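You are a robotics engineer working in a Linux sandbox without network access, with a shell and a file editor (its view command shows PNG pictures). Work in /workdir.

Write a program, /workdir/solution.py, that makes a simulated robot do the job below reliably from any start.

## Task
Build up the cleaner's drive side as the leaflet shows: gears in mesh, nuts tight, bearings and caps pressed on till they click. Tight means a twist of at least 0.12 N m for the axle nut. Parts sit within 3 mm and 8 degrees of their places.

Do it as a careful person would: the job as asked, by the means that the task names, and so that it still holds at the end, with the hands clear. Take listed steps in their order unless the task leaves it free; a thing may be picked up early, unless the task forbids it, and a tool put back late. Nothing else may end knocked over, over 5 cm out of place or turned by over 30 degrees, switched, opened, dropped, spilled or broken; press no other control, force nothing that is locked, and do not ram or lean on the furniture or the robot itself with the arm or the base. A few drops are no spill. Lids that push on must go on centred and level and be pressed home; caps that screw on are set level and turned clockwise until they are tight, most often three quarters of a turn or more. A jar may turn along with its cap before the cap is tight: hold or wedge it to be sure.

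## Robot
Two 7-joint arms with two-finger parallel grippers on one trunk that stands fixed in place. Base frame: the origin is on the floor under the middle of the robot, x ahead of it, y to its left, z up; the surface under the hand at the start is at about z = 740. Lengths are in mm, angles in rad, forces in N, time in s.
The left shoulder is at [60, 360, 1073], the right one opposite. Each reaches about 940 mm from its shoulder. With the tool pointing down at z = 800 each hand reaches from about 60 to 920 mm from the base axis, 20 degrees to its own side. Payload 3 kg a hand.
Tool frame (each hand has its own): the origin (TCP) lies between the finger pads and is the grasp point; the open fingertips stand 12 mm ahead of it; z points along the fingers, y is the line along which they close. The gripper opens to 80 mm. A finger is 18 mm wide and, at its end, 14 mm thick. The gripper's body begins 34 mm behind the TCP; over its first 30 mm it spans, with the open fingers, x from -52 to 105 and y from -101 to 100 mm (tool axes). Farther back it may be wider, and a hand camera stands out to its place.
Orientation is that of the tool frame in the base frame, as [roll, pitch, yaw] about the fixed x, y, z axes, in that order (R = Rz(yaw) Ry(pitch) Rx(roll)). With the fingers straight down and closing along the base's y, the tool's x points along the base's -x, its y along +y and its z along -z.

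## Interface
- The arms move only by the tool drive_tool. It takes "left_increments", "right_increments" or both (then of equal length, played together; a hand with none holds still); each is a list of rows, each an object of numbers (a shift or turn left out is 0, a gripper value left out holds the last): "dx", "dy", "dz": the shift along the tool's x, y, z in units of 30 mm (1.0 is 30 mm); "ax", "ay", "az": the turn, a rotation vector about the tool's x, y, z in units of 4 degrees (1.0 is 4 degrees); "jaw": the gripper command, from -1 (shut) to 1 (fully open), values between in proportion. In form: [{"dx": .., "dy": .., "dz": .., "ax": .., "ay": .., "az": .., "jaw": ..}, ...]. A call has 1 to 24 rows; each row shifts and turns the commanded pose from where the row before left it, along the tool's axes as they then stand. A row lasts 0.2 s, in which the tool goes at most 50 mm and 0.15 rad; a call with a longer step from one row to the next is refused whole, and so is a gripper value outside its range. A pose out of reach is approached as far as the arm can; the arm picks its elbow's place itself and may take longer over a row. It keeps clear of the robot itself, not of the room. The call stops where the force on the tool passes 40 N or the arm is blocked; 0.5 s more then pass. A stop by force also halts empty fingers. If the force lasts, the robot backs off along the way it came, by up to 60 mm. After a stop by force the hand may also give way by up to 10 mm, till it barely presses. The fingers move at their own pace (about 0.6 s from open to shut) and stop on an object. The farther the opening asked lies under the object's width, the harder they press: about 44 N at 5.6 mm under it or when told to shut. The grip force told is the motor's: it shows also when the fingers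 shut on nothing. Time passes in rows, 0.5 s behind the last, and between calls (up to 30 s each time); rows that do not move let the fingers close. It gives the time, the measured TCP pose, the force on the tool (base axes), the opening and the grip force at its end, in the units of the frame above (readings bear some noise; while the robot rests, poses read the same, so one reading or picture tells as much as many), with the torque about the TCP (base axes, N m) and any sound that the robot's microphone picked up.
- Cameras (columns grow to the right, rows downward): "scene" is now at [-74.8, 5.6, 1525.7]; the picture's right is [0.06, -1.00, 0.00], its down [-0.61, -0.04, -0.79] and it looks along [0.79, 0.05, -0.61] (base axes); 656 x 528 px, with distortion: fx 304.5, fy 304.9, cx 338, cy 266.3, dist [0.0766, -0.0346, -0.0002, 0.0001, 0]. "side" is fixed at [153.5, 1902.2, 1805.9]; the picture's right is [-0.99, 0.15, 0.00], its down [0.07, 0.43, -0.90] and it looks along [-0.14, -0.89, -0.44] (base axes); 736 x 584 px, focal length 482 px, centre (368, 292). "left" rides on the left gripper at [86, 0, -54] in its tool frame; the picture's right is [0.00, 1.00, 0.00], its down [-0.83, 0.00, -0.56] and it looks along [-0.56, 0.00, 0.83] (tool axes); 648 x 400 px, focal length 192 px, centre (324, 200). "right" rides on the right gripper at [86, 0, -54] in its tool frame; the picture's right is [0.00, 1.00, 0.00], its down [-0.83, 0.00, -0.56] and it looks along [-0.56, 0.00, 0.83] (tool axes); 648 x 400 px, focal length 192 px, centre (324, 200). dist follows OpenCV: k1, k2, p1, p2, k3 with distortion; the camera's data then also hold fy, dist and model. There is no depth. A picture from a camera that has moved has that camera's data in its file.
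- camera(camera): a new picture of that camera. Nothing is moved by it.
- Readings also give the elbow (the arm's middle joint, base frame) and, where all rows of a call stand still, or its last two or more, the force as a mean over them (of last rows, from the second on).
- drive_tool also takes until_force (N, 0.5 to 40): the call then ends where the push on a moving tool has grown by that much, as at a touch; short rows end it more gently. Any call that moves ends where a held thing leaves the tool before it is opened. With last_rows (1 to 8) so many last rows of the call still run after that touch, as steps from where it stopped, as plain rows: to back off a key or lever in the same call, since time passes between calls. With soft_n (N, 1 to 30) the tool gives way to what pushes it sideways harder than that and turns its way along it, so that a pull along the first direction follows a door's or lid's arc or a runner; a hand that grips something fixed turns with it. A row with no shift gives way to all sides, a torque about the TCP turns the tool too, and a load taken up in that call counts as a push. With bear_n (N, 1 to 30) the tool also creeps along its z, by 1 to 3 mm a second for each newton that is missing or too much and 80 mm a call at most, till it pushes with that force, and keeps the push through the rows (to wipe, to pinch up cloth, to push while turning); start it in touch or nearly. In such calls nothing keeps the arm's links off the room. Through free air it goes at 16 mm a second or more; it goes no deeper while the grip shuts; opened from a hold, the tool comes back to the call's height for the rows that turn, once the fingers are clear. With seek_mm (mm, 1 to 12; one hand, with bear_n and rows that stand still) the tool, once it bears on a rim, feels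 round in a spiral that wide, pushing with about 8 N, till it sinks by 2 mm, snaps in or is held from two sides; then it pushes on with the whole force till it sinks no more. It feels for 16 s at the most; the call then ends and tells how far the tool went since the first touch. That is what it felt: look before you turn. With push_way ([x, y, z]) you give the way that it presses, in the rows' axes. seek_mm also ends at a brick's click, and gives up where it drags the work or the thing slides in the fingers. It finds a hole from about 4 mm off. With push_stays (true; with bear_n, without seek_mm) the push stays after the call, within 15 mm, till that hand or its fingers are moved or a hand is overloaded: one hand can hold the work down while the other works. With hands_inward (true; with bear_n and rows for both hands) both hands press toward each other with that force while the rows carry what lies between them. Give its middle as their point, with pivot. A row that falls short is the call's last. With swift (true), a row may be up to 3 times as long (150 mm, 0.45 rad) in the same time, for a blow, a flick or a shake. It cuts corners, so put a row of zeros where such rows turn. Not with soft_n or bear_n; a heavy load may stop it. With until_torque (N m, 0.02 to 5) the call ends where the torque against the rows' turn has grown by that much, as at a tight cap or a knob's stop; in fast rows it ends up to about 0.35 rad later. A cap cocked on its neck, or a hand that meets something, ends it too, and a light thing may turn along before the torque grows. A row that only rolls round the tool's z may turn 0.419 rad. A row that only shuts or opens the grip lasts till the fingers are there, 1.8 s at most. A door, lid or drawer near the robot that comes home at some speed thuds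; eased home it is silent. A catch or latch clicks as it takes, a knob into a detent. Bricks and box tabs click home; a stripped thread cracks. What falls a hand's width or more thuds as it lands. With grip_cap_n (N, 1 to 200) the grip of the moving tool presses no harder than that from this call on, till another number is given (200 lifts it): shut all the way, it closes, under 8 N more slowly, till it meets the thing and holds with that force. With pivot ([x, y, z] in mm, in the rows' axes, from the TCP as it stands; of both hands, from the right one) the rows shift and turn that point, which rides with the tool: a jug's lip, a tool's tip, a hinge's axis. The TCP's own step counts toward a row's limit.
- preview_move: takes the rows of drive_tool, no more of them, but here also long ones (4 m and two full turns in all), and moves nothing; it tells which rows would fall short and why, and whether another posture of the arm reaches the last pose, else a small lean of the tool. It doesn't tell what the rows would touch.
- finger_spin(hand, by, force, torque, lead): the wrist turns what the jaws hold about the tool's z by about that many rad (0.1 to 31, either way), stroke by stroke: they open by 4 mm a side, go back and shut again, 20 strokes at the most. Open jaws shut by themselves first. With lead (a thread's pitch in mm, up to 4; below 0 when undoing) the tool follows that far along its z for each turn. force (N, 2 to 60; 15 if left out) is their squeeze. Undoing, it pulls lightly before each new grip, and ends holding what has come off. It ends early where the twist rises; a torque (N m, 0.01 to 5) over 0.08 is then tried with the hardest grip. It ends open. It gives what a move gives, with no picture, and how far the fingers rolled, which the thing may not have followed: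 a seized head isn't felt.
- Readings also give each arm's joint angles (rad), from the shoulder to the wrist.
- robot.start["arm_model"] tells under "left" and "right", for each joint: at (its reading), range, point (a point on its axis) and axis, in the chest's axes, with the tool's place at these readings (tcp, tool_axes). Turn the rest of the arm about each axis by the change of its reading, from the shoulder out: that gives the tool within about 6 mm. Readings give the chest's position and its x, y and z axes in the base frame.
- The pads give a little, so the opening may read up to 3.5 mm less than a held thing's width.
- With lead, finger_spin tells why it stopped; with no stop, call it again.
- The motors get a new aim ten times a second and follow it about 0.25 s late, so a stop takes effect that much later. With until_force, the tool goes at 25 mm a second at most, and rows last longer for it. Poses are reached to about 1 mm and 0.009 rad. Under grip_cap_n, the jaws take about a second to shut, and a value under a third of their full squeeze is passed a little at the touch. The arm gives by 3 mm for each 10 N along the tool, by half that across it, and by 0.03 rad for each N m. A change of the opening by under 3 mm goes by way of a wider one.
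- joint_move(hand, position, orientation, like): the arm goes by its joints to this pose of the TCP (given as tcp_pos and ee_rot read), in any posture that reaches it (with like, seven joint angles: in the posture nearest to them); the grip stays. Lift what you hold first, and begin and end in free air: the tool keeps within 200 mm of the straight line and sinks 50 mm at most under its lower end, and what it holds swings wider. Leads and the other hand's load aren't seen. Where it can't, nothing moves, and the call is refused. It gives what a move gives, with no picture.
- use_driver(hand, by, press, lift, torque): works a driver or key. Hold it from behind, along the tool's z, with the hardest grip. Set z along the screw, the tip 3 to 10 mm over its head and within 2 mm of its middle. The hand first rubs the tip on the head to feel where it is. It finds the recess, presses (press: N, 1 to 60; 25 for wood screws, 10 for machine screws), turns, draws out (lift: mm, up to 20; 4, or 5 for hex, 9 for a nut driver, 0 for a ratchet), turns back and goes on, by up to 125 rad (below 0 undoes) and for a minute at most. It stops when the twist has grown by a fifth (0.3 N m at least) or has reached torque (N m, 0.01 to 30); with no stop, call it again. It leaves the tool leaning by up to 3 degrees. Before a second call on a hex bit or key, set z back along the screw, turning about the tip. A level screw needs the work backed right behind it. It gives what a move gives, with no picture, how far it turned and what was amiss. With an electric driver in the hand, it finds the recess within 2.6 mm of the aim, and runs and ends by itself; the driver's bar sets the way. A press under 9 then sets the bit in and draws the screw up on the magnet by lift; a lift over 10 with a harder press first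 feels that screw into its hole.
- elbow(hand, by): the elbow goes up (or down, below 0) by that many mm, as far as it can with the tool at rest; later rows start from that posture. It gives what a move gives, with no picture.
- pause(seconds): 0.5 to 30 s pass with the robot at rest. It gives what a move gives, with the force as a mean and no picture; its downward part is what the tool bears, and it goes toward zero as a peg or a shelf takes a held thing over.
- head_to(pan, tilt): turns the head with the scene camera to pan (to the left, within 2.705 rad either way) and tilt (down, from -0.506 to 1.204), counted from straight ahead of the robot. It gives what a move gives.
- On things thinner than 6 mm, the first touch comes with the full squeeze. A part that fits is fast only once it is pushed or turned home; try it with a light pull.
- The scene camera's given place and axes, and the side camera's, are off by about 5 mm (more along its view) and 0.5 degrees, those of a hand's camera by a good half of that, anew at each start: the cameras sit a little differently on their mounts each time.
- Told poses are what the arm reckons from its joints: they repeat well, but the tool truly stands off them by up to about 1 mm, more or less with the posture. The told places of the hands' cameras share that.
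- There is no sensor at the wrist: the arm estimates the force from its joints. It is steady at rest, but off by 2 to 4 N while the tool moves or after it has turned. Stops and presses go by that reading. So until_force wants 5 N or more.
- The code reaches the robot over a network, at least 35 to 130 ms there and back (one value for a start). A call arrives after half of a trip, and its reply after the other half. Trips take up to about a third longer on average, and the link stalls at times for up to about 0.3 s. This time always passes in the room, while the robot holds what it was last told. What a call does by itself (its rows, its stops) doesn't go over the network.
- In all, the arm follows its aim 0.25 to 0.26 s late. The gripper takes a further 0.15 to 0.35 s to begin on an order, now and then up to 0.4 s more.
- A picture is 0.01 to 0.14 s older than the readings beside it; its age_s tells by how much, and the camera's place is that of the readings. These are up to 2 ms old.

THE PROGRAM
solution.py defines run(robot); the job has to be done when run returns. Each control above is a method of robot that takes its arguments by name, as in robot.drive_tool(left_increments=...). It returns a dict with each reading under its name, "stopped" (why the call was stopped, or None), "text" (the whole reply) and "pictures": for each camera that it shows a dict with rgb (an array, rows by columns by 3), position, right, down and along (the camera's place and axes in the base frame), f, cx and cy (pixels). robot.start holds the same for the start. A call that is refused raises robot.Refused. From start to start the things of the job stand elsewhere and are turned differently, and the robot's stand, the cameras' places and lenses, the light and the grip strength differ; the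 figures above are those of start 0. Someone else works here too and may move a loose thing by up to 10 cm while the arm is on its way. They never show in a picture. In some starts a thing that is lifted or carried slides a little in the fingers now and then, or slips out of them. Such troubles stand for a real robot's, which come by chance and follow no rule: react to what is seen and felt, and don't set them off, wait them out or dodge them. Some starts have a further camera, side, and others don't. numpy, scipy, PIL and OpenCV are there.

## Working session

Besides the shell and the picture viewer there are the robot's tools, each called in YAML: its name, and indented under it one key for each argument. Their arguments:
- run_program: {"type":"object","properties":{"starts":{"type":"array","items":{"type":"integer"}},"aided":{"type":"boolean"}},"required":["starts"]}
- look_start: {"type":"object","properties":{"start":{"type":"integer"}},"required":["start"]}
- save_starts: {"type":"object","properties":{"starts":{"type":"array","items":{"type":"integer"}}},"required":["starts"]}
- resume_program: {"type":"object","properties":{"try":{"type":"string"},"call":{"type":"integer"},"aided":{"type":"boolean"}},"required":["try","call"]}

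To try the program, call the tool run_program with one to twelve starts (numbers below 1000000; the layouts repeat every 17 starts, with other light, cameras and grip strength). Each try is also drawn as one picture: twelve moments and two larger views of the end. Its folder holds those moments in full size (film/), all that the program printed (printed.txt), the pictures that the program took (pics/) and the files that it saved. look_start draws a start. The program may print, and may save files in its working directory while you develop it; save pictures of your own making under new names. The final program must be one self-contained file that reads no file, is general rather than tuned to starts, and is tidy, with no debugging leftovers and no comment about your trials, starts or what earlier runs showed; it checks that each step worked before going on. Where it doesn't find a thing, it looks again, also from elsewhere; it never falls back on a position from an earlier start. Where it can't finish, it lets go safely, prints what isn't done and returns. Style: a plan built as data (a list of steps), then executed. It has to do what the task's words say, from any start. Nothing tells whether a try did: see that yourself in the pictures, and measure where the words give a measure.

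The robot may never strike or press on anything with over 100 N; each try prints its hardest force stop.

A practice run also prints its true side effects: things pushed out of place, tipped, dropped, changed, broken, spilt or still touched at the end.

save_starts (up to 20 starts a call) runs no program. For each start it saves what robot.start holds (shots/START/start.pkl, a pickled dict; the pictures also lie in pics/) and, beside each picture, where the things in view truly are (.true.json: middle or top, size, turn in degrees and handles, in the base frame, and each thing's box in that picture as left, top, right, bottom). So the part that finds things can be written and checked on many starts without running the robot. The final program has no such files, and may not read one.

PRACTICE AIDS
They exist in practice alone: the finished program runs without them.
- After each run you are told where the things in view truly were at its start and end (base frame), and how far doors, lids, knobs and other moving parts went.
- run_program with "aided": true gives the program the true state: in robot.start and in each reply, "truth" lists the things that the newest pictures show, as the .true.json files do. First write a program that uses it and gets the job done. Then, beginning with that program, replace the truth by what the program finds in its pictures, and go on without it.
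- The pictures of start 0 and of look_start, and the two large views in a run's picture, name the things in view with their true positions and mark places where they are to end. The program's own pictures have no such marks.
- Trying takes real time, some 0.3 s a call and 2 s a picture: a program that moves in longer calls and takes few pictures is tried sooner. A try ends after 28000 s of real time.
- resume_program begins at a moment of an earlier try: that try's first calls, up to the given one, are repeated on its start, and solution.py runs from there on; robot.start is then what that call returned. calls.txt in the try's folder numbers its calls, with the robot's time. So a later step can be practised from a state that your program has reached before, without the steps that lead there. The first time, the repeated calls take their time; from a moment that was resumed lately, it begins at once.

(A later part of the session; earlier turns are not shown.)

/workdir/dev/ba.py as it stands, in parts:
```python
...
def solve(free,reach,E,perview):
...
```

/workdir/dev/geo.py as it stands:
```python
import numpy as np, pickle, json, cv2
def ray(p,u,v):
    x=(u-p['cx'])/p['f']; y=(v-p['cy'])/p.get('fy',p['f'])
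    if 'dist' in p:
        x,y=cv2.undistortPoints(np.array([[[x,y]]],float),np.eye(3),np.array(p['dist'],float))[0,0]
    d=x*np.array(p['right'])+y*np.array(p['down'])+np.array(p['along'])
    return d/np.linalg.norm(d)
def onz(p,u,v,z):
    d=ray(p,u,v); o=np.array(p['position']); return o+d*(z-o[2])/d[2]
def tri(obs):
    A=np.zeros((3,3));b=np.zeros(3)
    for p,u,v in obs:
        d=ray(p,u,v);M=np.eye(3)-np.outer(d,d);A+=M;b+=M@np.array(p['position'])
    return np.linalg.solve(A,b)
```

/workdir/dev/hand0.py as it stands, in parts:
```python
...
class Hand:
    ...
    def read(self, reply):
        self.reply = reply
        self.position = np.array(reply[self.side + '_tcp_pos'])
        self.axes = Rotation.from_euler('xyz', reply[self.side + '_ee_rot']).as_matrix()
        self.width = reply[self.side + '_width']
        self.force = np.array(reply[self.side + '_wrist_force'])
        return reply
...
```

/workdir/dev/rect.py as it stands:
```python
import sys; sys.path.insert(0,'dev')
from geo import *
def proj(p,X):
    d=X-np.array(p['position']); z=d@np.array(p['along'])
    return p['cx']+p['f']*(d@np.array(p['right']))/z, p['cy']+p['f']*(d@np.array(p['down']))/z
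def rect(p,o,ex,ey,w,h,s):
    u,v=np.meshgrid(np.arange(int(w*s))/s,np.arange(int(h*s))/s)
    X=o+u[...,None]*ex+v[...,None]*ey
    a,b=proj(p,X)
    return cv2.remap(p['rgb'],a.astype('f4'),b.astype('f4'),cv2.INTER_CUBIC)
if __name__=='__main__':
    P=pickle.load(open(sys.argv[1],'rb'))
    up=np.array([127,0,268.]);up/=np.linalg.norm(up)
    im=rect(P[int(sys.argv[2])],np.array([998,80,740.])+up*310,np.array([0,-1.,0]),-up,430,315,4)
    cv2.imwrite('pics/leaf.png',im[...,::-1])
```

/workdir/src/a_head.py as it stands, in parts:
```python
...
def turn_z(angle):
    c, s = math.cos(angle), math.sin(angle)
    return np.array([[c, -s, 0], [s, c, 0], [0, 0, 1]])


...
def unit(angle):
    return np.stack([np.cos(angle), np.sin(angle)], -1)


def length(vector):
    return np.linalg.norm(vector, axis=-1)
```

run_program:
  starts: [0,1,3,8,11,13,16]
  aided: true

```text
start 0: the program ran to its end; ended at 59 s after 38 calls; force stops 0; side effects: none; picture: runs/011_start0/film.png
truly, at the start (base frame, mm): cleaner side frame middle [783.0, -103.0, 776.0], turned -86.0 degrees; white pinion middle [656.0, 209.0, 746.0], turned 34.0 degrees; large idler gear middle [906.0, -167.0, 746.0], turned 166.0 degrees; small idler gear middle [606.0, 78.0, 746.0], turned 138.0 degrees; axle spacer middle [755.0, 249.0, 744.0], turned 56.0 degrees; drive wheel middle [840.0, 237.0, 761.0], turned 171.0 degrees; bumper roller middle [590.0, 327.0, 749.0], turned -174.0 degrees; axle spacer middle [553.0, -456.0, 744.0], turned 157.0 degrees; drive wheel middle [696.0, -366.0, 761.0], turned 174.0 degrees; bumper roller middle [633.0, -246.0, 749.0], turned -82.0 degrees; gear cover middle [615.0, -130.0, 751.0], turned -100.0 degrees; sealed bearing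 middle [847.0, 125.0, 744.0], turned 174.0 degrees; axle nut middle [673.0, 49.0, 747.0], turned 160.0 degrees; sealed bearing middle [568.0, -322.0, 744.0], turned -123.0 degrees; axle nut middle [561.0, -223.0, 747.0], turned -12.0 degrees; push cap middle [775.0, -375.0, 746.0], turned 86.0 degrees
truly, at the end (base frame, mm): cleaner side frame middle [783.0, -103.0, 776.0], turned -86.0 degrees; white pinion middle [656.0, 209.0, 746.0], turned 34.0 degrees; large idler gear middle [906.0, -167.0, 746.0], turned 166.0 degrees; small idler gear middle [606.0, 78.0, 746.0], turned 138.0 degrees; axle spacer middle [755.0, 249.0, 744.0], turned 56.0 degrees; drive wheel middle [840.0, 237.0, 761.0], turned 171.0 degrees; bumper roller middle [590.0, 327.0, 749.0], turned -174.0 degrees; axle spacer middle [553.0, -456.0, 744.0], turned 157.0 degrees; drive wheel middle [696.0, -366.0, 761.0], turned 174.0 degrees; bumper roller middle [633.0, -246.0, 749.0], turned -82.0 degrees; gear cover middle [615.0, -130.0, 751.0], turned -100.0 degrees; sealed bearing middle [847.0, 125.0, 744.0], turned 174.0 degrees; axle nut middle [673.0, 49.0, 747.0], turned 160.0 degrees; sealed bearing middle [568.0, -322.0, 744.0], turned -123.0 degrees; axle nut middle [561.0, -223.0, 747.0], turned -12.0 degrees; push cap middle [775.0, -375.0, 746.0], turned 86.0 degrees

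start 1: the program ran to its end; ended at 62 s after 38 calls; force stops 0; side effects: none; picture: runs/011_start1/film.png
truly, at the start (base frame, mm): cleaner side frame middle [770.0, -35.0, 776.0], turned -90.0 degrees; white pinion middle [544.0, 99.0, 746.0], turned -141.0 degrees; large idler gear middle [895.0, -90.0, 746.0], turned -98.0 degrees; small idler gear middle [659.0, 142.0, 746.0], turned -67.0 degrees; axle spacer middle [669.0, -5.0, 744.0], turned 2.0 degrees; drive wheel middle [943.0, 253.0, 761.0], turned -23.0 degrees; bumper roller middle [888.0, 108.0, 749.0], turned 74.0 degrees; axle spacer middle [626.0, -353.0, 744.0], turned -36.0 degrees; drive wheel middle [782.0, -341.0, 761.0], turned 171.0 degrees; bumper roller middle [775.0, -435.0, 749.0], turned -96.0 degrees; gear cover middle [603.0, -83.0, 751.0], turned -82.0 degrees; sealed bearing middle [736.0, 221.0, 744.0], turned 130.0 degrees; axle nut middle [669.0, 46.0, 747.0], turned -166.0 degrees; sealed bearing middle [663.0, -156.0, 744.0], turned -77.0 degrees; axle nut middle [676.0, -286.0, 747.0], turned -46.0 degrees; push cap middle [598.0, -307.0, 746.0], turned -100.0 degrees
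truly, at the end (base frame, mm): cleaner side frame middle [770.0, -35.0, 776.0], turned -90.0 degrees; white pinion middle [544.0, 99.0, 746.0], turned -141.0 degrees; large idler gear middle [895.0, -90.0, 746.0], turned -98.0 degrees; small idler gear middle [659.0, 142.0, 746.0], turned -67.0 degrees; axle spacer middle [669.0, -5.0, 744.0], turned 2.0 degrees; drive wheel middle [943.0, 253.0, 761.0], turned -23.0 degrees; bumper roller middle [888.0, 108.0, 749.0], turned 74.0 degrees; axle spacer middle [626.0, -353.0, 744.0], turned -36.0 degrees; drive wheel middle [782.0, -341.0, 761.0], turned 171.0 degrees; bumper roller middle [775.0, -435.0, 749.0], turned -96.0 degrees; gear cover middle [603.0, -83.0, 751.0], turned -82.0 degrees; sealed bearing middle [736.0, 221.0, 744.0], turned 130.0 degrees; axle nut middle [669.0, 46.0, 747.0], turned -166.0 degrees; sealed bearing middle [663.0, -156.0, 744.0], turned -77.0 degrees; axle nut middle [676.0, -286.0, 747.0], turned -46.0 degrees; push cap middle [598.0, -307.0, 746.0], turned -100.0 degrees

start 3: the program ran to its end; ended at 63 s after 38 calls; force stops 0; side effects: none; picture: runs/011_start3/film.png
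truly, at the start (base frame, mm): cleaner side frame middle [760.0, -103.0, 776.0], turned -92.0 degrees; white pinion middle [603.0, -27.0, 746.0], turned -80.0 degrees; large idler gear middle [614.0, -219.0, 746.0], turned -21.0 degrees; small idler gear middle [597.0, 61.0, 746.0], turned -34.0 degrees; axle spacer middle [824.0, 366.0, 744.0], turned -46.0 degrees; drive wheel middle [695.0, 186.0, 761.0], turned 167.0 degrees; bumper roller middle [656.0, 284.0, 749.0], turned -151.0 degrees; axle spacer middle [893.0, -191.0, 744.0], turned -121.0 degrees; drive wheel middle [824.0, -381.0, 761.0], turned -119.0 degrees; bumper roller middle [567.0, -515.0, 749.0], turned 37.0 degrees; gear cover middle [625.0, -131.0, 751.0], turned -88.0 degrees; sealed bearing middle [884.0, -122.0, 744.0], turned 168.0 degrees; axle nut middle [883.0, 254.0, 747.0], turned -167.0 degrees; sealed bearing middle [722.0, -471.0, 744.0], turned 85.0 degrees; axle nut middle [680.0, -385.0, 747.0], turned 132.0 degrees; push cap middle [648.0, -339.0, 746.0], turned -29.0 degrees
truly, at the end (base frame, mm): cleaner side frame middle [760.0, -103.0, 776.0], turned -92.0 degrees; white pinion middle [603.0, -27.0, 746.0], turned -80.0 degrees; large idler gear middle [614.0, -219.0, 746.0], turned -21.0 degrees; small idler gear middle [597.0, 61.0, 746.0], turned -34.0 degrees; axle spacer middle [824.0, 366.0, 744.0], turned -46.0 degrees; drive wheel middle [695.0, 186.0, 761.0], turned 167.0 degrees; bumper roller middle [656.0, 284.0, 749.0], turned -151.0 degrees; axle spacer middle [893.0, -191.0, 744.0], turned -121.0 degrees; drive wheel middle [824.0, -381.0, 761.0], turned -119.0 degrees; bumper roller middle [567.0, -515.0, 749.0], turned 37.0 degrees; gear cover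 middle [625.0, -131.0, 751.0], turned -88.0 degrees; sealed bearing middle [884.0, -122.0, 744.0], turned 168.0 degrees; axle nut middle [883.0, 254.0, 747.0], turned -167.0 degrees; sealed bearing middle [722.0, -471.0, 744.0], turned 85.0 degrees; axle nut middle [680.0, -385.0, 747.0], turned 132.0 degrees; push cap middle [648.0, -339.0, 746.0], turned -29.0 degrees

start 8: the program ran to its end; ended at 62 s after 38 calls; force stops 0; side effects: none; picture: runs/011_start8/film.png
truly, at the start (base frame, mm): cleaner side frame middle [774.0, 55.0, 776.0], turned -89.0 degrees; white pinion middle [659.0, 80.0, 746.0], turned 131.0 degrees; large idler gear middle [654.0, 163.0, 746.0], turned 173.0 degrees; small idler gear middle [767.0, 296.0, 746.0], turned -105.0 degrees; axle spacer middle [597.0, 26.0, 744.0], turned -44.0 degrees; drive wheel middle [912.0, 428.0, 761.0], turned -148.0 degrees; bumper roller middle [644.0, 302.0, 749.0], turned 167.0 degrees; axle spacer middle [693.0, -278.0, 744.0], turned 158.0 degrees; drive wheel middle [810.0, -230.0, 761.0], turned -90.0 degrees; bumper roller middle [854.0, -324.0, 749.0], turned 11.0 degrees; gear cover middle [895.0, -84.0, 751.0], turned -180.0 degrees; sealed bearing middle [643.0, 234.0, 744.0], turned 37.0 degrees; axle nut middle [628.0, 376.0, 747.0], turned 117.0 degrees; sealed bearing middle [698.0, -340.0, 744.0], turned -119.0 degrees; axle nut middle [634.0, -219.0, 747.0], turned 119.0 degrees; push cap middle [688.0, -227.0, 746.0], turned -174.0 degrees
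truly, at the end (base frame, mm): cleaner side frame middle [774.0, 55.0, 776.0], turned -89.0 degrees; white pinion middle [659.0, 80.0, 746.0], turned 131.0 degrees; large idler gear middle [654.0, 163.0, 746.0], turned 173.0 degrees; small idler gear middle [767.0, 296.0, 746.0], turned -105.0 degrees; axle spacer middle [597.0, 26.0, 744.0], turned -44.0 degrees; drive wheel middle [912.0, 428.0, 761.0], turned -148.0 degrees; bumper roller middle [644.0, 302.0, 749.0], turned 167.0 degrees; axle spacer middle [693.0, -278.0, 744.0], turned 158.0 degrees; drive wheel middle [810.0, -230.0, 761.0], turned -90.0 degrees; bumper roller middle [854.0, -324.0, 749.0], turned 11.0 degrees; gear cover middle [895.0, -84.0, 751.0], turned -180.0 degrees; sealed bearing middle [643.0, 234.0, 744.0], turned 37.0 degrees; axle nut middle [628.0, 376.0, 747.0], turned 117.0 degrees; sealed bearing middle [698.0, -340.0, 744.0], turned -119.0 degrees; axle nut middle [634.0, -219.0, 747.0], turned 119.0 degrees; push cap middle [688.0, -227.0, 746.0], turned -174.0 degrees

start 11: the program ran to its end; ended at 62 s after 38 calls; force stops 0; side effects: none; picture: runs/011_start11/film.png
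truly, at the start (base frame, mm): cleaner side frame middle [735.0, -28.0, 776.0], turned 174.0 degrees; white pinion middle [931.0, 216.0, 746.0], turned 54.0 degrees; large idler gear middle [661.0, -190.0, 746.0], turned -73.0 degrees; small idler gear middle [811.0, 259.0, 746.0], turned 122.0 degrees; axle spacer middle [816.0, 327.0, 744.0], turned 44.0 degrees; drive wheel middle [646.0, 513.0, 761.0], turned -4.0 degrees; bumper roller middle [639.0, 299.0, 749.0], turned 32.0 degrees; axle spacer middle [814.0, -161.0, 744.0], turned 98.0 degrees; drive wheel middle [818.0, -238.0, 761.0], turned 180.0 degrees; bumper roller middle [644.0, -273.0, 749.0], turned -51.0 degrees; gear cover middle [676.0, 155.0, 751.0], turned 107.0 degrees; sealed bearing middle [734.0, 264.0, 744.0], turned -145.0 degrees; axle nut middle [811.0, 119.0, 747.0], turned 107.0 degrees; sealed bearing middle [726.0, -221.0, 744.0], turned -108.0 degrees; axle nut middle [558.0, -325.0, 747.0], turned -7.0 degrees; push cap middle [709.0, -334.0, 746.0], turned 51.0 degrees
truly, at the end (base frame, mm): cleaner side frame middle [735.0, -28.0, 776.0], turned 174.0 degrees; white pinion middle [931.0, 216.0, 746.0], turned 54.0 degrees; large idler gear middle [661.0, -190.0, 746.0], turned -73.0 degrees; small idler gear middle [811.0, 259.0, 746.0], turned 122.0 degrees; axle spacer middle [816.0, 327.0, 744.0], turned 44.0 degrees; drive wheel middle [646.0, 513.0, 761.0], turned -4.0 degrees; bumper roller middle [639.0, 299.0, 749.0], turned 32.0 degrees; axle spacer middle [814.0, -161.0, 744.0], turned 98.0 degrees; drive wheel middle [818.0, -238.0, 761.0], turned 180.0 degrees; bumper roller middle [644.0, -273.0, 749.0], turned -51.0 degrees; gear cover middle [676.0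, 155.0, 751.0], turned 107.0 degrees; sealed bearing middle [734.0, 264.0, 744.0], turned -145.0 degrees; axle nut middle [811.0, 119.0, 747.0], turned 107.0 degrees; sealed bearing middle [726.0, -221.0, 744.0], turned -108.0 degrees; axle nut middle [558.0, -325.0, 747.0], turned -7.0 degrees; push cap middle [709.0, -334.0, 746.0], turned 51.0 degrees

start 13: the program ran to its end; ended at 62 s after 38 calls; force stops 0; side effects: none; picture: runs/011_start13/film.png
truly, at the start (base frame, mm): cleaner side frame middle [770.0, 15.0, 776.0], turned -90.0 degrees; white pinion middle [879.0, -81.0, 746.0], turned -67.0 degrees; large idler gear middle [609.0, -65.0, 746.0], turned -113.0 degrees; small idler gear middle [645.0, 212.0, 746.0], turned -131.0 degrees; axle spacer middle [581.0, 56.0, 744.0], turned -45.0 degrees; drive wheel middle [955.0, 360.0, 761.0], turned -97.0 degrees; bumper roller middle [604.0, 133.0, 749.0], turned 45.0 degrees; axle spacer middle [615.0, -169.0, 744.0], turned -102.0 degrees; drive wheel middle [793.0, -417.0, 761.0], turned -156.0 degrees; bumper roller middle [726.0, -240.0, 749.0], turned 109.0 degrees; gear cover middle [786.0, 375.0, 751.0], turned -121.0 degrees; sealed bearing middle [755.0, 273.0, 744.0], turned 113.0 degrees; axle nut middle [627.0, 27.0, 747.0], turned 103.0 degrees; sealed bearing middle [602.0, -233.0, 744.0], turned 43.0 degrees; axle nut middle [784.0, -264.0, 747.0], turned -111.0 degrees; push cap middle [670.0, -150.0, 746.0], turned -162.0 degrees
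truly, at the end (base frame, mm): cleaner side frame middle [770.0, 15.0, 776.0], turned -90.0 degrees; white pinion middle [879.0, -81.0, 746.0], turned -67.0 degrees; large idler gear middle [609.0, -65.0, 746.0], turned -113.0 degrees; small idler gear middle [645.0, 212.0, 746.0], turned -131.0 degrees; axle spacer middle [581.0, 56.0, 744.0], turned -45.0 degrees; drive wheel middle [955.0, 360.0, 761.0], turned -97.0 degrees; bumper roller middle [604.0, 133.0, 749.0], turned 45.0 degrees; axle spacer middle [615.0, -169.0, 744.0], turned -102.0 degrees; drive wheel middle [793.0, -417.0, 761.0], turned -156.0 degrees; bumper roller middle [726.0, -240.0, 749.0], turned 109.0 degrees; gear cover middle [786.0, 375.0, 751.0], turned -121.0 degrees; sealed bearing middle [755.0, 273.0, 744.0], turned 113.0 degrees; axle nut middle [627.0, 27.0, 747.0], turned 103.0 degrees; sealed bearing middle [602.0, -233.0, 744.0], turned 43.0 degrees; axle nut middle [784.0, -264.0, 747.0], turned -111.0 degrees; push cap middle [670.0, -150.0, 746.0], turned -162.0 degrees

start 16: the program ran to its end; ended at 63 s after 38 calls; force stops 0; side effects: none; picture: runs/011_start16/film.png
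truly, at the start (base frame, mm): cleaner side frame middle [770.0, 65.0, 776.0], turned -90.0 degrees; white pinion middle [599.0, 149.0, 746.0], turned -1.0 degrees; large idler gear middle [639.0, -255.0, 746.0], turned 83.0 degrees; small idler gear middle [606.0, 350.0, 746.0], turned 68.0 degrees; axle spacer middle [710.0, 297.0, 744.0], turned -134.0 degrees; drive wheel middle [824.0, 356.0, 761.0], turned -90.0 degrees; bumper roller middle [725.0, 348.0, 749.0], turned 65.0 degrees; axle spacer middle [632.0, -51.0, 744.0], turned -25.0 degrees; drive wheel middle [791.0, -210.0, 761.0], turned -145.0 degrees; bumper roller middle [572.0, -140.0, 749.0], turned -126.0 degrees; gear cover middle [902.0, 155.0, 751.0], turned 157.0 degrees; sealed bearing middle [885.0, 465.0, 744.0], turned -162.0 degrees; axle nut middle [706.0, 434.0, 747.0], turned 118.0 degrees; sealed bearing middle [865.0, -78.0, 744.0], turned 63.0 degrees; axle nut middle [627.0, -347.0, 747.0], turned 81.0 degrees; push cap middle [830.0, -308.0, 746.0], turned -60.0 degrees
truly, at the end (base frame, mm): cleaner side frame middle [770.0, 65.0, 776.0], turned -90.0 degrees; white pinion middle [599.0, 149.0, 746.0], turned -1.0 degrees; large idler gear middle [639.0, -255.0, 746.0], turned 83.0 degrees; small idler gear middle [606.0, 350.0, 746.0], turned 68.0 degrees; axle spacer middle [710.0, 297.0, 744.0], turned -134.0 degrees; drive wheel middle [824.0, 356.0, 761.0], turned -90.0 degrees; bumper roller middle [725.0, 348.0, 749.0], turned 65.0 degrees; axle spacer middle [632.0, -51.0, 744.0], turned -25.0 degrees; drive wheel middle [791.0, -210.0, 761.0], turned -145.0 degrees; bumper roller middle [572.0, -140.0, 749.0], turned -126.0 degrees; gear cover middle [902.0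, 155.0, 751.0], turned 157.0 degrees; sealed bearing middle [885.0, 465.0, 744.0], turned -162.0 degrees; axle nut middle [706.0, 434.0, 747.0], turned 118.0 degrees; sealed bearing middle [865.0, -78.0, 744.0], turned 63.0 degrees; axle nut middle [627.0, -347.0, 747.0], turned 81.0 degrees; push cap middle [830.0, -308.0, 746.0], turned -60.0 degrees
```

```bash
cd /workdir; cat > src/b_things.py <<'EOF'

# ------------------------------------------------------------------ the things of the job

@dataclass(frozen=True)
class Kind:
    radius: float           # outer radius
    height: float
    grip_width: float
    grip_low: float         # how far the fingertips may go down, from the part's foot
    rings: tuple = ()       # (radius, height) of its sharp circular edges
    teeth: int = 0


KINDS = {
    'spacer': Kind(9, 8, 18, 1.5, ((8.7, 8), (5.9, 8))),
    'pinion': Kind(17.5, 12, 34, 2, ((11.8, 12), (5.0, 12)), teeth=12),
    'small gear': Kind(22.5, 12, 44, 2, ((16.7, 12), (12.8, 12), (8.7, 12), (5.4, 12)), teeth=16),
    'large gear': Kind(27.5, 12, 54, 2, ((21.7, 12), (17.8, 12), (8.7, 12), (5.4, 12)), teeth=20),
    'wheel': Kind(46, 43, 38, 35, ((45.7, 33), (40, 33), (18.7, 43), (13.6, 43)), teeth=24),
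    'bearing': Kind(13, 8, 26, 1.5, ((12.8, 8), (10.6, 8), (7.1, 8), (5.5, 8))),
    'nut': Kind(14, 15, 27, 3, ((13.3, 15), (5.7, 15), (4.2, 15))),
    'roller': Kind(16.5, 18, 32, 5, ((15.8, 18), (7.5, 18), (4.4, 18))),
    'cover': Kind(54, 22, 9, 10),
    'cap': Kind(8.5, 12, 16, 2.5, ((8, 12),)),
}
EOF
cat > dev/col.py <<'EOF'
import pickle,glob,numpy as np,cv2,sys
sys.path.insert(0,'dev')
from rect import proj
np.set_printoptions(suppress=True,linewidth=200,precision=2)
RR={'white pinion':(6,10,12),'large idler gear':(7,18,12),'small idler gear':(7,14,12),'axle spacer':(6.5,8,8),'drive wheel':(22,42,33),'bumper roller':(9,13,18),'gear cover':(8,20,8),'sealed bearing':(6,12,8),'axle nut':(8,11,15),'push cap':(0,5,12),'cleaner side frame':(20,50,10)}
S={k:[] for k in RR};W=[]
for f in sorted(glob.glob('runs/01[01]*/survey.pkl')):
    P,T=pickle.load(open(f,'rb'))
    for p in P:
        I=np.log(p['rgb'].astype('f4')+8);F=np.dstack([I[...,0]-I[...,1],I[...,1]-I[...,2],I.mean(2)])
        f0=F[:250].reshape(-1,3);w=f0[(f0[:,0]>0.03)&(f0[:,1]>0.1)&(f0[:,1]<0.6)];w=np.median(w,0);W.append(w)
        for t in T:
            r0,r1,h=RR[t['name']];c=np.array([*t['centre'][:2],740+h])
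            d=c-p['position']
            if np.hypot(*d[:2])>-d[2]*1.0: continue
            a=np.arange(24)*np.pi/12;X=np.concatenate([c+r*np.c_[np.cos(a),np.sin(a),0*a] for r in np.linspace(r0,r1,4)])
            u,v=proj(p,X)
            if u.min()<2 or u.max()>645 or v.min()<2 or v.max()>250: continue
            S[t['name']].append(np.median(F[v.round().astype(int),u.round().astype(int)],0)-w)
print('wood',np.percentile(W,[0,50,100],axis=0).T.ravel())
for k,v in S.items(): print(k.ljust(20),len(v),*np.percentile(v,[0,10,50,90,100],axis=0).T)
EOF
python3 dev/col.py
```

```text
wood [0.07 0.14 0.2  0.19 0.26 0.33 4.57 4.86 5.2 ]
white pinion         31 [-0.13 -0.13 -0.12 -0.11 -0.08] [-0.24 -0.21 -0.2  -0.19 -0.13] [0.13 0.24 0.41 0.56 0.68]
large idler gear     23 [0.02 0.04 0.07 0.1  0.1 ] [0.18 0.35 0.77 0.97 0.99] [-0.32 -0.3  -0.13  0.15  0.25]
small idler gear     19 [-0.79 -0.76 -0.64 -0.48 -0.42] [-0.05 -0.01  0.06  0.13  0.14] [-0.58 -0.4  -0.26 -0.1   0.03]
axle spacer          55 [-0.07 -0.    0.05  0.13  0.19] [-0.04  0.03  0.26  0.54  0.98] [-1.17 -0.69 -0.25  0.06  0.18]
drive wheel          22 [-0.19 -0.19 -0.18 -0.17 -0.16] [-0.3  -0.3  -0.3  -0.29 -0.27] [-0.69 -0.6  -0.32 -0.22 -0.2 ]
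bumper roller        29 [-0.15 -0.14 -0.14 -0.13 -0.09] [-0.26 -0.23 -0.21 -0.2  -0.14] [-0.03  0.14  0.27  0.35  0.49]
gear cover           30 [-0.84 -0.81 -0.73 -0.53 -0.41] [-0.63 -0.63 -0.61 -0.54 -0.49] [-0.75 -0.44 -0.27  0.04  0.16]
sealed bearing       47 [-0.17 -0.16 -0.14 -0.07 -0.02] [-0.31 -0.3  -0.25 -0.16 -0.04] [-0.82 -0.71 -0.4   0.08  0.32]
axle nut             47 [-0.15 -0.12 -0.08 -0.01  0.01] [-0.26 -0.24 -0.19 -0.02  0.01] [-1.24 -1.03 -0.57 -0.15  0.07]
push cap             17 [0.05 0.24 0.55 0.79 0.91] [-0.22 -0.18 -0.11  0.    0.01] [-0.63 -0.54 -0.25 -0.11  0.03]
cleaner side frame   77 [-0.7  -0.65 -0.53 -0.43 -0.38] [-0.66 -0.65 -0.61 -0.56 -0.53] [-0.8  -0.61 -0.51 -0.31 -0.14]
```

```bash
cd /workdir; cat > src/b_things.py <<'EOF'

# ------------------------------------------------------------------ the things of the job

@dataclass(frozen=True)
class Kind:
    count: int
    radius: float
    height: float
    grip_width: float
    grip_low: float         # height of the fingertips over its foot when it is gripped
    face: float             # height of the face by which it is recognised
    zones: tuple = ()       # (inner radius, outer radius, colour) on that face
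    rings: tuple = ()       # (radius, height) of its sharp circular edges
    teeth: int = 0


KINDS = {
    'spacer': Kind(2, 9, 8, 18, 1.5, 8, ((6.5, 8.3, 'yellow'),), ((8.7, 8), (5.9, 8))),
    'pinion': Kind(1, 17.5, 12, 34, 2, 12, ((6.5, 11, 'white'),), ((11.8, 12), (4.8, 12)), 12),
    'small gear': Kind(1, 22.5, 12, 44, 2, 12, ((6, 16, 'green'),), ((16.7, 12), (12.8, 12), (5.4, 12)), 16),
    'large gear': Kind(1, 27.5, 12, 54, 2, 12, ((6, 21, 'yellow'),), ((21.7, 12), (17.8, 12), (5.4, 12)), 20),
    'wheel': Kind(2, 46, 43, 38, 35, 33, ((20, 45, 'grey'),),
                  ((45.7, 33), (40, 33), (18.7, 43), (13.6, 43)), 24),
    'bearing': Kind(2, 13, 8, 26, 1.5, 8, ((7, 12, 'grey'),), ((12.8, 8), (10.6, 8), (7.1, 8), (5.5, 8))),
    'nut': Kind(2, 14, 15, 27, 3, 15, ((7.5, 12, 'grey'), (4.4, 5.6, 'yellow')),
                ((13.3, 15), (5.7, 15), (4.2, 15))),
    'roller': Kind(2, 16.5, 18, 32, 5, 18, ((8, 15, 'white'),), ((15.8, 18), (4.4, 18))),
    'cover': Kind(1, 54, 22, 9, 10, 8),
    'cap': Kind(4, 8.5, 12, 16, 2.5, 12, ((0, 7, 'red'),), ((8, 12),)),
}

# The frame's own axes: u along it, toward the small gear, and v across it.
FRAME_OUTLINE = np.array([(180.7, -29.8), (180.7, 29.8), (125, 57.7), (-125, 57.7),
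                          (-180.7, 29.8), (-180.7, -29.8), (-125, -57.7), (125, -57.7)])
PLATE_FOOT, PLATE_TOP = 2, 10
COVER_OUTLINE = np.array([(32, -26.7), (32, 26.7), (-32, 26.7), (-32, -26.7)])
COVER_EAR, COVER_EAR_RADIUS, COVER_HOLE_RADIUS = 42, 11.5, 4.5
COVER_HANDLE = np.array([(16.5, -4.5), (16.5, 4.5), (-16.5, 4.5), (-16.5, -4.5)])

EOF
cat > src/c_vision.py <<'EOF'

# ------------------------------------------------------------------ pictures

def rigid(position=(0, 0, 0), axes=np.eye(3)):
    matrix = np.eye(4)
    matrix[:3, :3], matrix[:3, 3] = axes, position
    return matrix


def nudge(values):
    """The rigid motion given by a shift and a rotation vector."""
    return rigid(values[:3], Rotation.from_rotvec(values[3:6]).as_matrix())


def apply(matrix, points):
    return points @ matrix[:3, :3].T + matrix[:3, 3]


def at_height(xy, z):
    return np.concatenate([xy, np.broadcast_to(z, np.shape(xy)[:-1])[..., None]], -1)


def corners(*spans):
    return np.array(list(itertools.product(*spans)), float)


def camera_pose(picture):
    return rigid(picture['position'], np.array([picture[k] for k in ('right', 'down', 'along')]).T)


def ramp(value, low, high):
    return np.clip((value - low) / (high - low), 0, 1)


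class View:
    """A hand camera's picture, its colours taken relative to the wood of the table."""

    def __init__(self, picture, told_mount, correction, opening):
        self.told = camera_pose(picture)
        self.tool = self.told @ np.linalg.inv(told_mount)
        self.pose = self.told @ nudge(correction)
        self.f, self.centre = picture['f'], np.array([picture['cx'], picture['cy']]) - 0.5
        self.opening = opening
        self.rgb = picture['rgb'].astype(np.float32)
        self.clear = np.ones(self.rgb.shape[:2], np.float32)
        self.hide(corners((-25, 25), (-105, 105), (-60, -32)))
        for side in (-1, 1):
            pad = corners((-11, 11), side * (opening / 2 + np.array([-1, 17])), (-8, 14))
            root = corners((-13, 13), side * (opening / 2 + np.array([2, 30])), (-36, -24))
            self.hide(np.vstack([pad, root]))
        log = np.log(self.rgb + 8)
        tint = np.dstack([log[..., 0] - log[..., 1], log[..., 1] - log[..., 2], log.mean(2)])
        seen = tint[::3, ::3][self.clear[::3, ::3] > 0]
        warm = seen[(seen[:, 0] > 0) & (seen[:, 0] < 0.35) & (seen[:, 1] < 0.6) & (seen[:, :2].sum(1) > 0.2)]
        self.tint = tint - np.median(warm if len(warm) else seen, 0)

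    @property
    def eye(self):
        return self.pose[:3, 3]

    def hide(self, tool_points):
        """Marks what lies behind a body in the hand as not to be seen."""
        hull = cv2.convexHull(self.project(apply(self.tool, tool_points)).round().astype(np.int32))
        cv2.fillConvexPoly(self.clear, hull, 0)

    def project(self, points, pose=None):
        pose = self.pose if pose is None else pose
        local = (points - pose[:3, 3]) @ pose[:3, :3]
        return self.centre + self.f * local[..., :2] / np.maximum(local[..., 2:], 1)

    @staticmethod
    def sample(image, pixels, mode=cv2.INTER_LINEAR):
        return cv2.remap(image, pixels.astype(np.float32), None, mode)

    def colours(self, points):
        """For each colour, how surely the points show it, and which of the points are in view."""
        pixels = self.project(points)
        red, yellow, light = np.moveaxis(self.sample(self.tint, pixels), -1, 0)
        grey = (1 - ramp(red + yellow, -0.2, -0.05)) * ramp(red, -0.42, -0.3) * ramp(yellow, -0.55, -0.42)
        return {
            'wood': (1 - ramp(abs(red), 0.08, 0.16)) * (1 - ramp(abs(yellow - 0.02), 0.1, 0.18)),
            'grey': grey,
            'white': grey * ramp(light, -0.3, -0.05),
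            'yellow': ramp(yellow, 0.0, 0.22) * ramp(red, -0.25, -0.1) * (1 - ramp(red, 0.3, 0.45)),
            'green': (1 - ramp(red, -0.35, -0.2)) * ramp(yellow, -0.3, -0.15),
            'red': ramp(red - yellow, 0.2, 0.4) * ramp(red, 0.05, 0.2),
            'blue': (1 - ramp(red, -0.32, -0.2)) * (1 - ramp(yellow, -0.45, -0.33)),
        }, self.sample(self.clear, pixels) > 0.99


# ------------------------------------------------------------------ fitting shapes to edges

@dataclass
class Edges:
    points: np.ndarray
    tangents: np.ndarray    # counter-clockwise round the thing, seen from above
    blue: bool = False      # the edge has blue on its inside and none on its outside

    def moved(self, matrix):
        return Edges(apply(matrix, self.points), self.tangents @ matrix[:3, :3].T, self.blue)


def ring_edges(radius, z, centre=(0, 0), arc=(0, 2 * math.pi), blue=False):
    angles = np.linspace(*arc, max(12, round(min(radius, 20) * (arc[1] - arc[0]) / 2)), endpoint=False)
    return Edges(at_height(centre + radius * unit(angles), z), at_height(unit(angles + math.pi / 2), 0), blue)


def outline_edges(outline, top, eye=None, foot=None, trim=2, spacing=3):
    """The sides of a plate; with an eye, as its silhouette against the table."""
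    points, tangents = [], []
    for a, b in zip(outline, np.roll(outline, -1, 0)):
        size = length(b - a)
        along = (b - a) / size
        faces_eye = eye is not None and (eye[:2] - a) @ (along[1], -along[0]) > 0
        for s in np.arange(trim, size - trim + 0.1, spacing):
            points.append([*(a + s * along), foot if faces_eye else top])
            tangents.append([*along, 0])
    return Edges(np.array(points), np.array(tangents), eye is not None)


def frame_edges(eye):
    return [outline_edges(FRAME_OUTLINE, PLATE_TOP, eye, PLATE_FOOT, trim=9)]


def part_edges(name, eye):
    if name != 'cover':
        return [ring_edges(*ring) for ring in KINDS[name].rings]
    face = KINDS[name].face
    edges = [outline_edges(COVER_OUTLINE, face), outline_edges(COVER_HANDLE, KINDS[name].height)]
    for side, out in ((1, 0), (-1, math.pi)):
        edges += [ring_edges(COVER_EAR_RADIUS, face, (side * COVER_EAR, 0), (out - 2.2, out + 2.2)),
                  ring_edges(COVER_HOLE_RADIUS, face, (side * COVER_EAR, 0))]
    return edges


def find_edges(view, pose, edges, reach, masked=True):
    """Looks across each edge point for the edge: its pixel, its normal, whether seen and found."""
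    pixels = view.project(edges.points, pose)
    along = view.project(edges.points + 0.1 * edges.tangents, pose) - pixels
    normals = along[:, ::-1] * (-1, 1) / (length(along)[:, None] + 1e-9)
    steps = np.arange(-reach - 2, reach + 2.01, 0.25)
    lines = pixels[:, None] + steps[:, None] * normals[:, None]
    slope = 4 * gaussian_filter1d(view.sample(view.rgb, lines, cv2.INTER_CUBIC), 2, axis=1, order=1)
    strength = slope[..., 0] - slope[..., 2] if edges.blue else length(slope)
    peaks = (strength > np.roll(strength, 1, 1)) & (strength >= np.roll(strength, -1, 1)) & (abs(steps) <= reach)
    best = np.argmax(peaks * strength * np.exp(-0.5 * (steps / reach) ** 2), 1).clip(1, len(steps) - 2)
    before, peak, after = (strength[np.arange(len(best)), best + i] for i in (-1, 0, 1))
    found = peaks[np.arange(len(best)), best] & (peak > (7 if edges.blue else 4))
    offset = steps[best] + found * 0.125 * (before - after) / np.minimum(before - 2 * peak + after, -1e-6)
    seen = view.sample(view.clear if masked else np.ones_like(view.clear), lines[:, ::4]).min(1) > 0.99
    return pixels + offset[:, None] * normals, normals, seen, seen & found


def fit(model, start, spread, reaches):
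    """Moves a model onto the edges of the pictures.

    model(values) lists (view, camera pose, edges, masked); spread is how far each value may be off.
    Returns the values, their standard errors and the share of visible edge points that agree.
    """
    start, spread = np.array(start, float), np.array(spread, float)
    values = start.copy()
    for reach in reaches:
        marks = [find_edges(view, pose, edges, reach, masked) for view, pose, edges, masked in model(values)]
        seen, found = (np.concatenate([mark[i] for mark in marks]) for i in (2, 3))

        def misses(trial):
            return np.concatenate([((view.project(edges.points, pose) - mark[0]) * mark[1]).sum(1)
                                   for (view, pose, edges, _), mark in zip(model(trial), marks)])[found]

        miss = misses(values)
        slopes = np.array([(misses(values + step) - miss) * 1e4 for step in np.diag(spread) * 1e-4]).T
        slopes = slopes.reshape(len(miss), len(values))
        change = np.zeros(len(values))
        for _ in range(6):
            weights = 1 / (1 + ((miss + slopes @ change) / (reach / 4)) ** 2) ** 2 / 0.7 ** 2
            normal = slopes.T @ (slopes * weights[:, None]) + np.eye(len(values))
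            change = np.linalg.solve(normal, (start - values) / spread - slopes.T @ (weights * miss))
        values = values + change * spread
    agree = np.sum(abs(miss + slopes @ change) < 0.8) / max(seen.sum(), 20)
    return values, spread * np.sqrt(np.diag(np.linalg.inv(normal))), agree


def fit_shape(view, shape, placement, spread, reaches):
    """Fits one rigid shape, given as a function of the eye's place in the shape's own axes."""
    edges = shape(apply(np.linalg.inv(placement), view.eye))

    def model(values):
        return [(view, view.pose, e.moved(placement @ nudge(values)), True) for e in edges]

    values, errors, agree = fit(model, np.zeros(6), spread, reaches)
    return placement @ nudge(values), errors, agree


def yaw_of(placement):
    return math.atan2(placement[1, 0], placement[0, 0])


# ------------------------------------------------------------------ finding things on the table

@dataclass(eq=False)
class Part:
    name: str
    xy: np.ndarray
    yaw: float = 0.0
    score: float = 0.0


class Plan:
    """A picture redrawn as seen from straight above, true to scale at one height."""

    def __init__(self, view, z, scale, slant):
        span = math.ceil((view.eye[2] - z) * slant / scale)
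        steps = np.arange(-span, span + 1) * scale
        self.scale = scale
        self.xy = view.eye[:2] + np.dstack(np.meshgrid(steps, steps, indexing='ij'))
        points = at_height(self.xy, z)
        self.colours, self.seen = view.colours(points)
        self.steepness = (view.eye[2] - z) / length(points - view.eye)
        self.tint = view.sample(view.tint, view.project(points))

    def offsets(self, radius):
        steps = np.arange(-math.ceil(radius / self.scale), math.ceil(radius / self.scale) + 1) * self.scale
        return np.dstack(np.meshgrid(steps, steps, indexing='ij'))

    def mean(self, image, zone):
        """The mean of the image over the zone, set at each place in turn; what is unseen counts 0."""
        kernel = (zone / abs(zone).sum()).astype(np.float32)
        return cv2.filter2D((image * self.seen).astype(np.float32), -1, kernel, borderType=cv2.BORDER_CONSTANT)

    def roundness(self, radii):
        """How well the edges round each place run along circles of these radii."""
        smooth = cv2.GaussianBlur(self.tint, (0, 0), 0.6)
        gradient = np.gradient(smooth, axis=0) + 1j * np.gradient(smooth, axis=1)
        tensor = (gradient ** 2).sum(2) / ((abs(gradient) ** 2).sum(2) + (0.06 * self.scale) ** 2)
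        offsets = self.offsets(max(radii) + 2) @ (1, 1j)
        band = sum(ramp(abs(abs(offsets) - r), self.scale, 0) / r for r in radii)
        kernel = band * np.exp(2j * np.angle(offsets))
        return (self.mean(tensor.real, kernel.real) * abs(kernel.real).sum()
                + self.mean(tensor.imag, kernel.imag) * abs(kernel.imag).sum()) / band.sum()


def find_round(plan, name):
    kind = KINDS[name]
    distance = length(plan.offsets(kind.radius + 10))
    score = plan.roundness([r for r, z in kind.rings if z == kind.face]).clip(0)
    for inner, outer, colour in kind.zones:
        score *= ramp(plan.mean(plan.colours[colour], ramp(abs(distance - (inner + outer) / 2), (outer - inner + 1) / 2, (outer - inner - 1) / 2)), 0.1, 0.6)
    score *= ramp(plan.mean(plan.colours['wood'], 1.0 * (abs(distance - kind.radius - 6) < 3)), 0.1, 0.35)
    peaks = np.argwhere((score == maximum_filter(score, 15)) & (score > 0.03))
    return [Part(name, plan.xy[i, j], 0.0, score[i, j]) for i, j in peaks]


def find_blue(plan, inside, radius, turns):
    """The best place, turn and score of a blue shape; inside(points, margin) tells what it covers."""
    best = None, 0.0, 0.0
    for yaw in np.linspace(0, math.pi, turns, endpoint=False):
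        local = plan.offsets(radius + 16) @ turn_z(yaw)[:2, :2]
        body, rim = 1.0 * inside(local, 0), 1.0 * (inside(local, 14) & ~inside(local, 2))
        score = plan.mean(plan.colours['blue'], body) * plan.mean(plan.colours['wood'], rim)
        i, j = np.unravel_index(score.argmax(), score.shape)
        if score[i, j] > best[2]:
            best = plan.xy[i, j], yaw, score[i, j]
    return best


def outside_by(outline, points):
    """How far the points lie outside a convex outline."""
    along = np.roll(outline, -1, 0) - outline
    normals = along[:, ::-1] * (1, -1) / length(along)[:, None]
    return (points @ normals.T - (outline * normals).sum(1)).max(-1)


def inside_frame(points, margin):
    return outside_by(FRAME_OUTLINE, points) < margin


def inside_cover(points, margin):
    return (outside_by(COVER_OUTLINE, points) < margin) | (length(abs(points) - (COVER_EAR, 0)) < COVER_EAR_RADIUS + margin)

EOF
cat > dev/load.py <<'EOF'
import glob,pickle,time,sys,os
_src=''.join(open(f).read() for f in sorted(glob.glob('/workdir/src/*.py')))
exec(compile(_src,'solution','exec'))
np.set_printoptions(suppress=True,linewidth=200,precision=2)
NAMES={'white pinion':'pinion','large idler gear':'large gear','small idler gear':'small gear','axle spacer':'spacer','drive wheel':'wheel','bumper roller':'roller','gear cover':'cover','sealed bearing':'bearing','axle nut':'nut','push cap':'cap','cleaner side frame':'frame'}
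def mount_of(start,side):
    st=pickle.load(open(f'/workdir/shots/{start%17}/start.pkl','rb'))
    T=rigid(st[side+'_tcp_pos'],Rotation.from_euler('xyz',st[side+'_ee_rot']).as_matrix())
    return np.linalg.inv(T)@camera_pose(st['pictures'][side])
def surveys():
    for f in sorted(glob.glob('/workdir/runs/01[01]*/survey.pkl')):
        s=int(f.split('start')[1].split('/')[0]);P,T=pickle.load(open(f,'rb'))
        yield s,P,T
EOF
cat > dev/e1.py <<'EOF'
exec(open('/workdir/dev/load.py').read())
for s in range(3): print(mount_of(s,'left')[:3].ravel().round(4),mount_of(s,'right')[:3,3])
from collections import defaultdict
S=defaultdict(list);t0=time.time()
for s,P,T in surveys():
    for p in P:
        if p['tag']!='survey': continue
        v=View(p,mount_of(s,p['side']),np.zeros(6),80)
        plans={}
        for n,k in KINDS.items():
            if n=='cover': continue
            if k.face not in plans: plans[k.face]=Plan(v,740+k.face,1,1.1)
            for q in find_round(plans[k.face],n):
                d=[(length(q.xy-t['centre'][:2]),NAMES[t['name']]) for t in T]
                dd,nn=min(d)
                key=(n,nn if dd<8 else 'near '+nn if dd<KINDS.get(nn,KINDS['cover']).radius+10 else 'none')
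                S[key].append((q.score,length(q.xy-v.eye[:2])/(v.eye[2]-740),s,q.xy))
print(time.time()-t0)
for k in sorted(S):
    a=np.array([x[0] for x in S[k]]);i=np.array([x[1] for x in S[k]])
    if k[0]==k[1]: print(k,len(a),np.percentile(a,[0,10,50,100]),'steep',np.percentile(a[i<0.6],[0,10,50]))
    else: print('    ',k,len(a),a.max().round(2),S[k][a.argmax()][2:])
EOF
python3 dev/e1.py
```

```text
[  0.    -0.83  -0.56  86.29   1.     0.     0.    -0.02   0.    -0.56   0.83 -54.77] [ 87.9   0.2 -52.6]
[ -0.    -0.83  -0.56  86.21   1.    -0.    -0.    -0.4    0.    -0.56   0.83 -55.03] [ 86.7   -1.59 -52.5 ]
[  0.    -0.83  -0.56  86.7    1.     0.     0.     0.08  -0.    -0.56   0.83 -54.4 ] [ 85.2    0.77 -52.9 ]
71.60917544364929
('bearing', 'bearing') 47 [0.04 0.43 0.76 0.92] steep [0.65 0.69 0.79]
     ('bearing', 'cap') 3 0.24 (1, array([ 596.9, -311.4]))
     ('bearing', 'near bearing') 4 0.84 (11, array([ 720.4, -226.9]))
     ('bearing', 'near cap') 2 0.03 (1, array([ 592.9, -293.4]))
     ('bearing', 'near cover') 237 0.32 (1, array([646.7, -81.4]))
     ('bearing', 'near frame') 40 0.1 (1, array([817. , -50.8]))
     ('bearing', 'near large gear') 1 0.06 (16, array([ 628.9, -282.1]))
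     ('bearing', 'near nut') 34 0.74 (0, array([666.8,  54.7]))
     ('bearing', 'near pinion') 94 0.44 (16, array([607.8, 141.5]))
     ('bearing', 'near roller') 62 0.36 (5, array([ 795. , -278.9]))
     ('bearing', 'near small gear') 5 0.06 (0, array([616.9,  70. ]))
     ('bearing', 'near spacer') 4 0.1 (11, array([ 809.7, -174.8]))
     ('bearing', 'near wheel') 595 0.23 (16, array([ 843.4, -216.9]))
     ('bearing', 'none') 2031 0.35 (0, array([494.9,  95. ]))
     ('bearing', 'nut') 47 0.74 (1, array([670. ,  42.2]))
     ('bearing', 'pinion') 23 0.5 (0, array([655.4, 204.8]))
     ('bearing', 'roller') 36 0.38 (11, array([ 641.4, -275.9]))
     ('bearing', 'small gear') 1 0.06 (0, array([598.9,  81. ]))
     ('bearing', 'spacer') 3 0.52 (1, array([ 623.9, -359.4]))
('cap', 'cap') 23 [0.65 0.67 0.76 0.87] steep [0.68 0.75 0.8 ]
     ('cap', 'near cap') 8 0.79 (11, array([ 702.4, -340.9]))
     ('cap', 'none') 84 0.88 (11, array([703.4, 382.2]))
('large gear', 'large gear') 28 [0.15 0.18 0.47 0.56] steep [0.15 0.22 0.46]
     ('large gear', 'near large gear') 107 0.51 (11, array([ 655.4, -196.9]))
     ('large gear', 'near pinion') 1 0.04 (1, array([520.4, 111. ]))
     ('large gear', 'near spacer') 23 0.08 (3, array([822.5, 356.8]))
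     ('large gear', 'none') 2142 0.21 (1, array([ 893.6, -128.5]))
     ('large gear', 'spacer') 35 0.09 (13, array([ 617. , -168.9]))
     ('nut', 'near large gear') 1 0.08 (16, array([ 626.9, -284.1]))
     ('nut', 'near nut') 9 0.88 (11, array([808.5, 111. ]))
     ('nut', 'near wheel') 2 0.05 (8, array([ 819.6, -279.2]))
     ('nut', 'none') 26 0.12 (1, array([343.4, -69. ]))
('nut', 'nut') 41 [0.05 0.38 0.82 0.91] steep [0.05 0.23 0.8 ]
     ('nut', 'spacer') 1 0.16 (1, array([ 626.9, -359.4]))
     ('pinion', 'bearing') 20 0.85 (13, array([ 603. , -236.9]))
     ('pinion', 'cap') 1 0.26 (1, array([ 599.9, -312.4]))
     ('pinion', 'near bearing') 5 0.39 (1, array([ 657.9, -172.4]))
     ('pinion', 'near cap') 3 0.04 (1, array([ 593.9, -295.4]))
     ('pinion', 'near cover') 78 0.29 (1, array([645.7, -81.4]))
     ('pinion', 'near frame') 25 0.12 (16, array([725.8,  83.5]))
     ('pinion', 'near nut') 6 0.06 (1, array([ 668.9, -268.4]))
     ('pinion', 'near pinion') 102 0.68 (11, array([933.7, 208.2]))
     ('pinion', 'near roller') 29 0.48 (11, array([630.7, 291.2]))
     ('pinion', 'near spacer') 2 0.07 (11, array([ 816.7, -179.8]))
     ('pinion', 'near wheel') 467 0.24 (8, array([ 837.6, -235.2]))
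     ('pinion', 'none') 1372 0.3 (8, array([ 445.9, -355.8]))
     ('pinion', 'nut') 5 0.41 (13, array([629. ,  24.9]))
('pinion', 'pinion') 22 [0.06 0.33 0.67 0.72] steep [0.63 0.65 0.68]
     ('pinion', 'roller') 44 0.48 (11, array([ 640.4, -276.9]))
     ('pinion', 'spacer') 3 0.62 (1, array([ 624.9, -360.4]))
     ('roller', 'bearing') 13 0.62 (8, array([ 701.6, -346.2]))
     ('roller', 'cap') 1 0.04 (3, array([ 644.5, -341.1]))
     ('roller', 'near bearing') 12 0.62 (13, array([ 604. , -240.9]))
     ('roller', 'near cap') 2 0.36 (1, array([ 598.9, -317.4]))
     ('roller', 'near cover') 38 0.31 (1, array([642.7, -82.4]))
     ('roller', 'near frame') 3 0.11 (1, array([815. , -49.8]))
     ('roller', 'near nut') 4 0.05 (11, array([ 566.4, -332.9]))
     ('roller', 'near pinion') 66 0.54 (16, array([615.8, 132.5]))
     ('roller', 'near roller') 38 0.91 (11, array([ 639.4, -279.9]))
     ('roller', 'near spacer') 1 0.04 (1, array([ 622.9, -336.4]))
     ('roller', 'near wheel') 314 0.24 (1, array([ 815.6, -351.5]))
     ('roller', 'none') 1534 0.33 (8, array([ 449.9, -356.8]))
     ('roller', 'nut') 7 0.31 (1, array([ 673.9, -293.4]))
     ('roller', 'pinion') 17 0.44 (3, array([602.6, -30.2]))
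('roller', 'roller') 48 [0.16 0.64 0.87 0.92] steep [0.83 0.85 0.89]
     ('roller', 'spacer') 1 0.5 (1, array([ 624.9, -360.4]))
     ('small gear', 'near small gear') 31 0.52 (1, array([657.7, 131.6]))
     ('small gear', 'none') 1 0.29 (1, array([676. , 114.2]))
('small gear', 'small gear') 29 [0.23 0.42 0.49 0.56] steep [0.44 0.45 0.48]
     ('spacer', 'large gear') 2 0.47 (13, array([611. , -67.1]))
     ('spacer', 'near large gear') 205 0.36 (5, array([ 729.4, -142.5]))
     ('spacer', 'near nut') 19 0.34 (0, array([677.9,  42. ]))
     ('spacer', 'near spacer') 8 0.8 (11, array([ 810.7, -168.8]))
     ('spacer', 'near wheel') 7 0.06 (8, array([ 816.6, -277.2]))
     ('spacer', 'none') 4305 0.36 (3, array([ 337.5, -123.2]))
     ('spacer', 'nut') 31 0.62 (8, array([ 630.9, -215.8]))
('spacer', 'spacer') 47 [0.04 0.34 0.75 0.92] steep [0.04 0.65 0.81]
     ('wheel', 'near bearing') 1 0.06 (1, array([ 657.9, -171.4]))
     ('wheel', 'near cap') 1 0.04 (1, array([ 613.9, -309.4]))
     ('wheel', 'near cover') 1 0.03 (3, array([651.6, -76.2]))
     ('wheel', 'near nut') 7 0.06 (1, array([ 689.9, -272.4]))
     ('wheel', 'near pinion') 2 0.04 (1, array([522.4,  99. ]))
     ('wheel', 'near roller') 3 0.04 (13, array([ 741. , -234.9]))
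     ('wheel', 'near spacer') 2 0.04 (1, array([ 612.9, -352.4]))
     ('wheel', 'near wheel') 129 0.68 (11, array([ 814.7, -246.8]))
     ('wheel', 'none') 638 0.22 (11, array([471.9,  60.6]))
     ('wheel', 'roller') 1 0.03 (1, array([ 774.9, -430.4]))
('wheel', 'wheel') 34 [0.14 0.24 0.69 0.81] steep [0.47 0.55 0.74]
```

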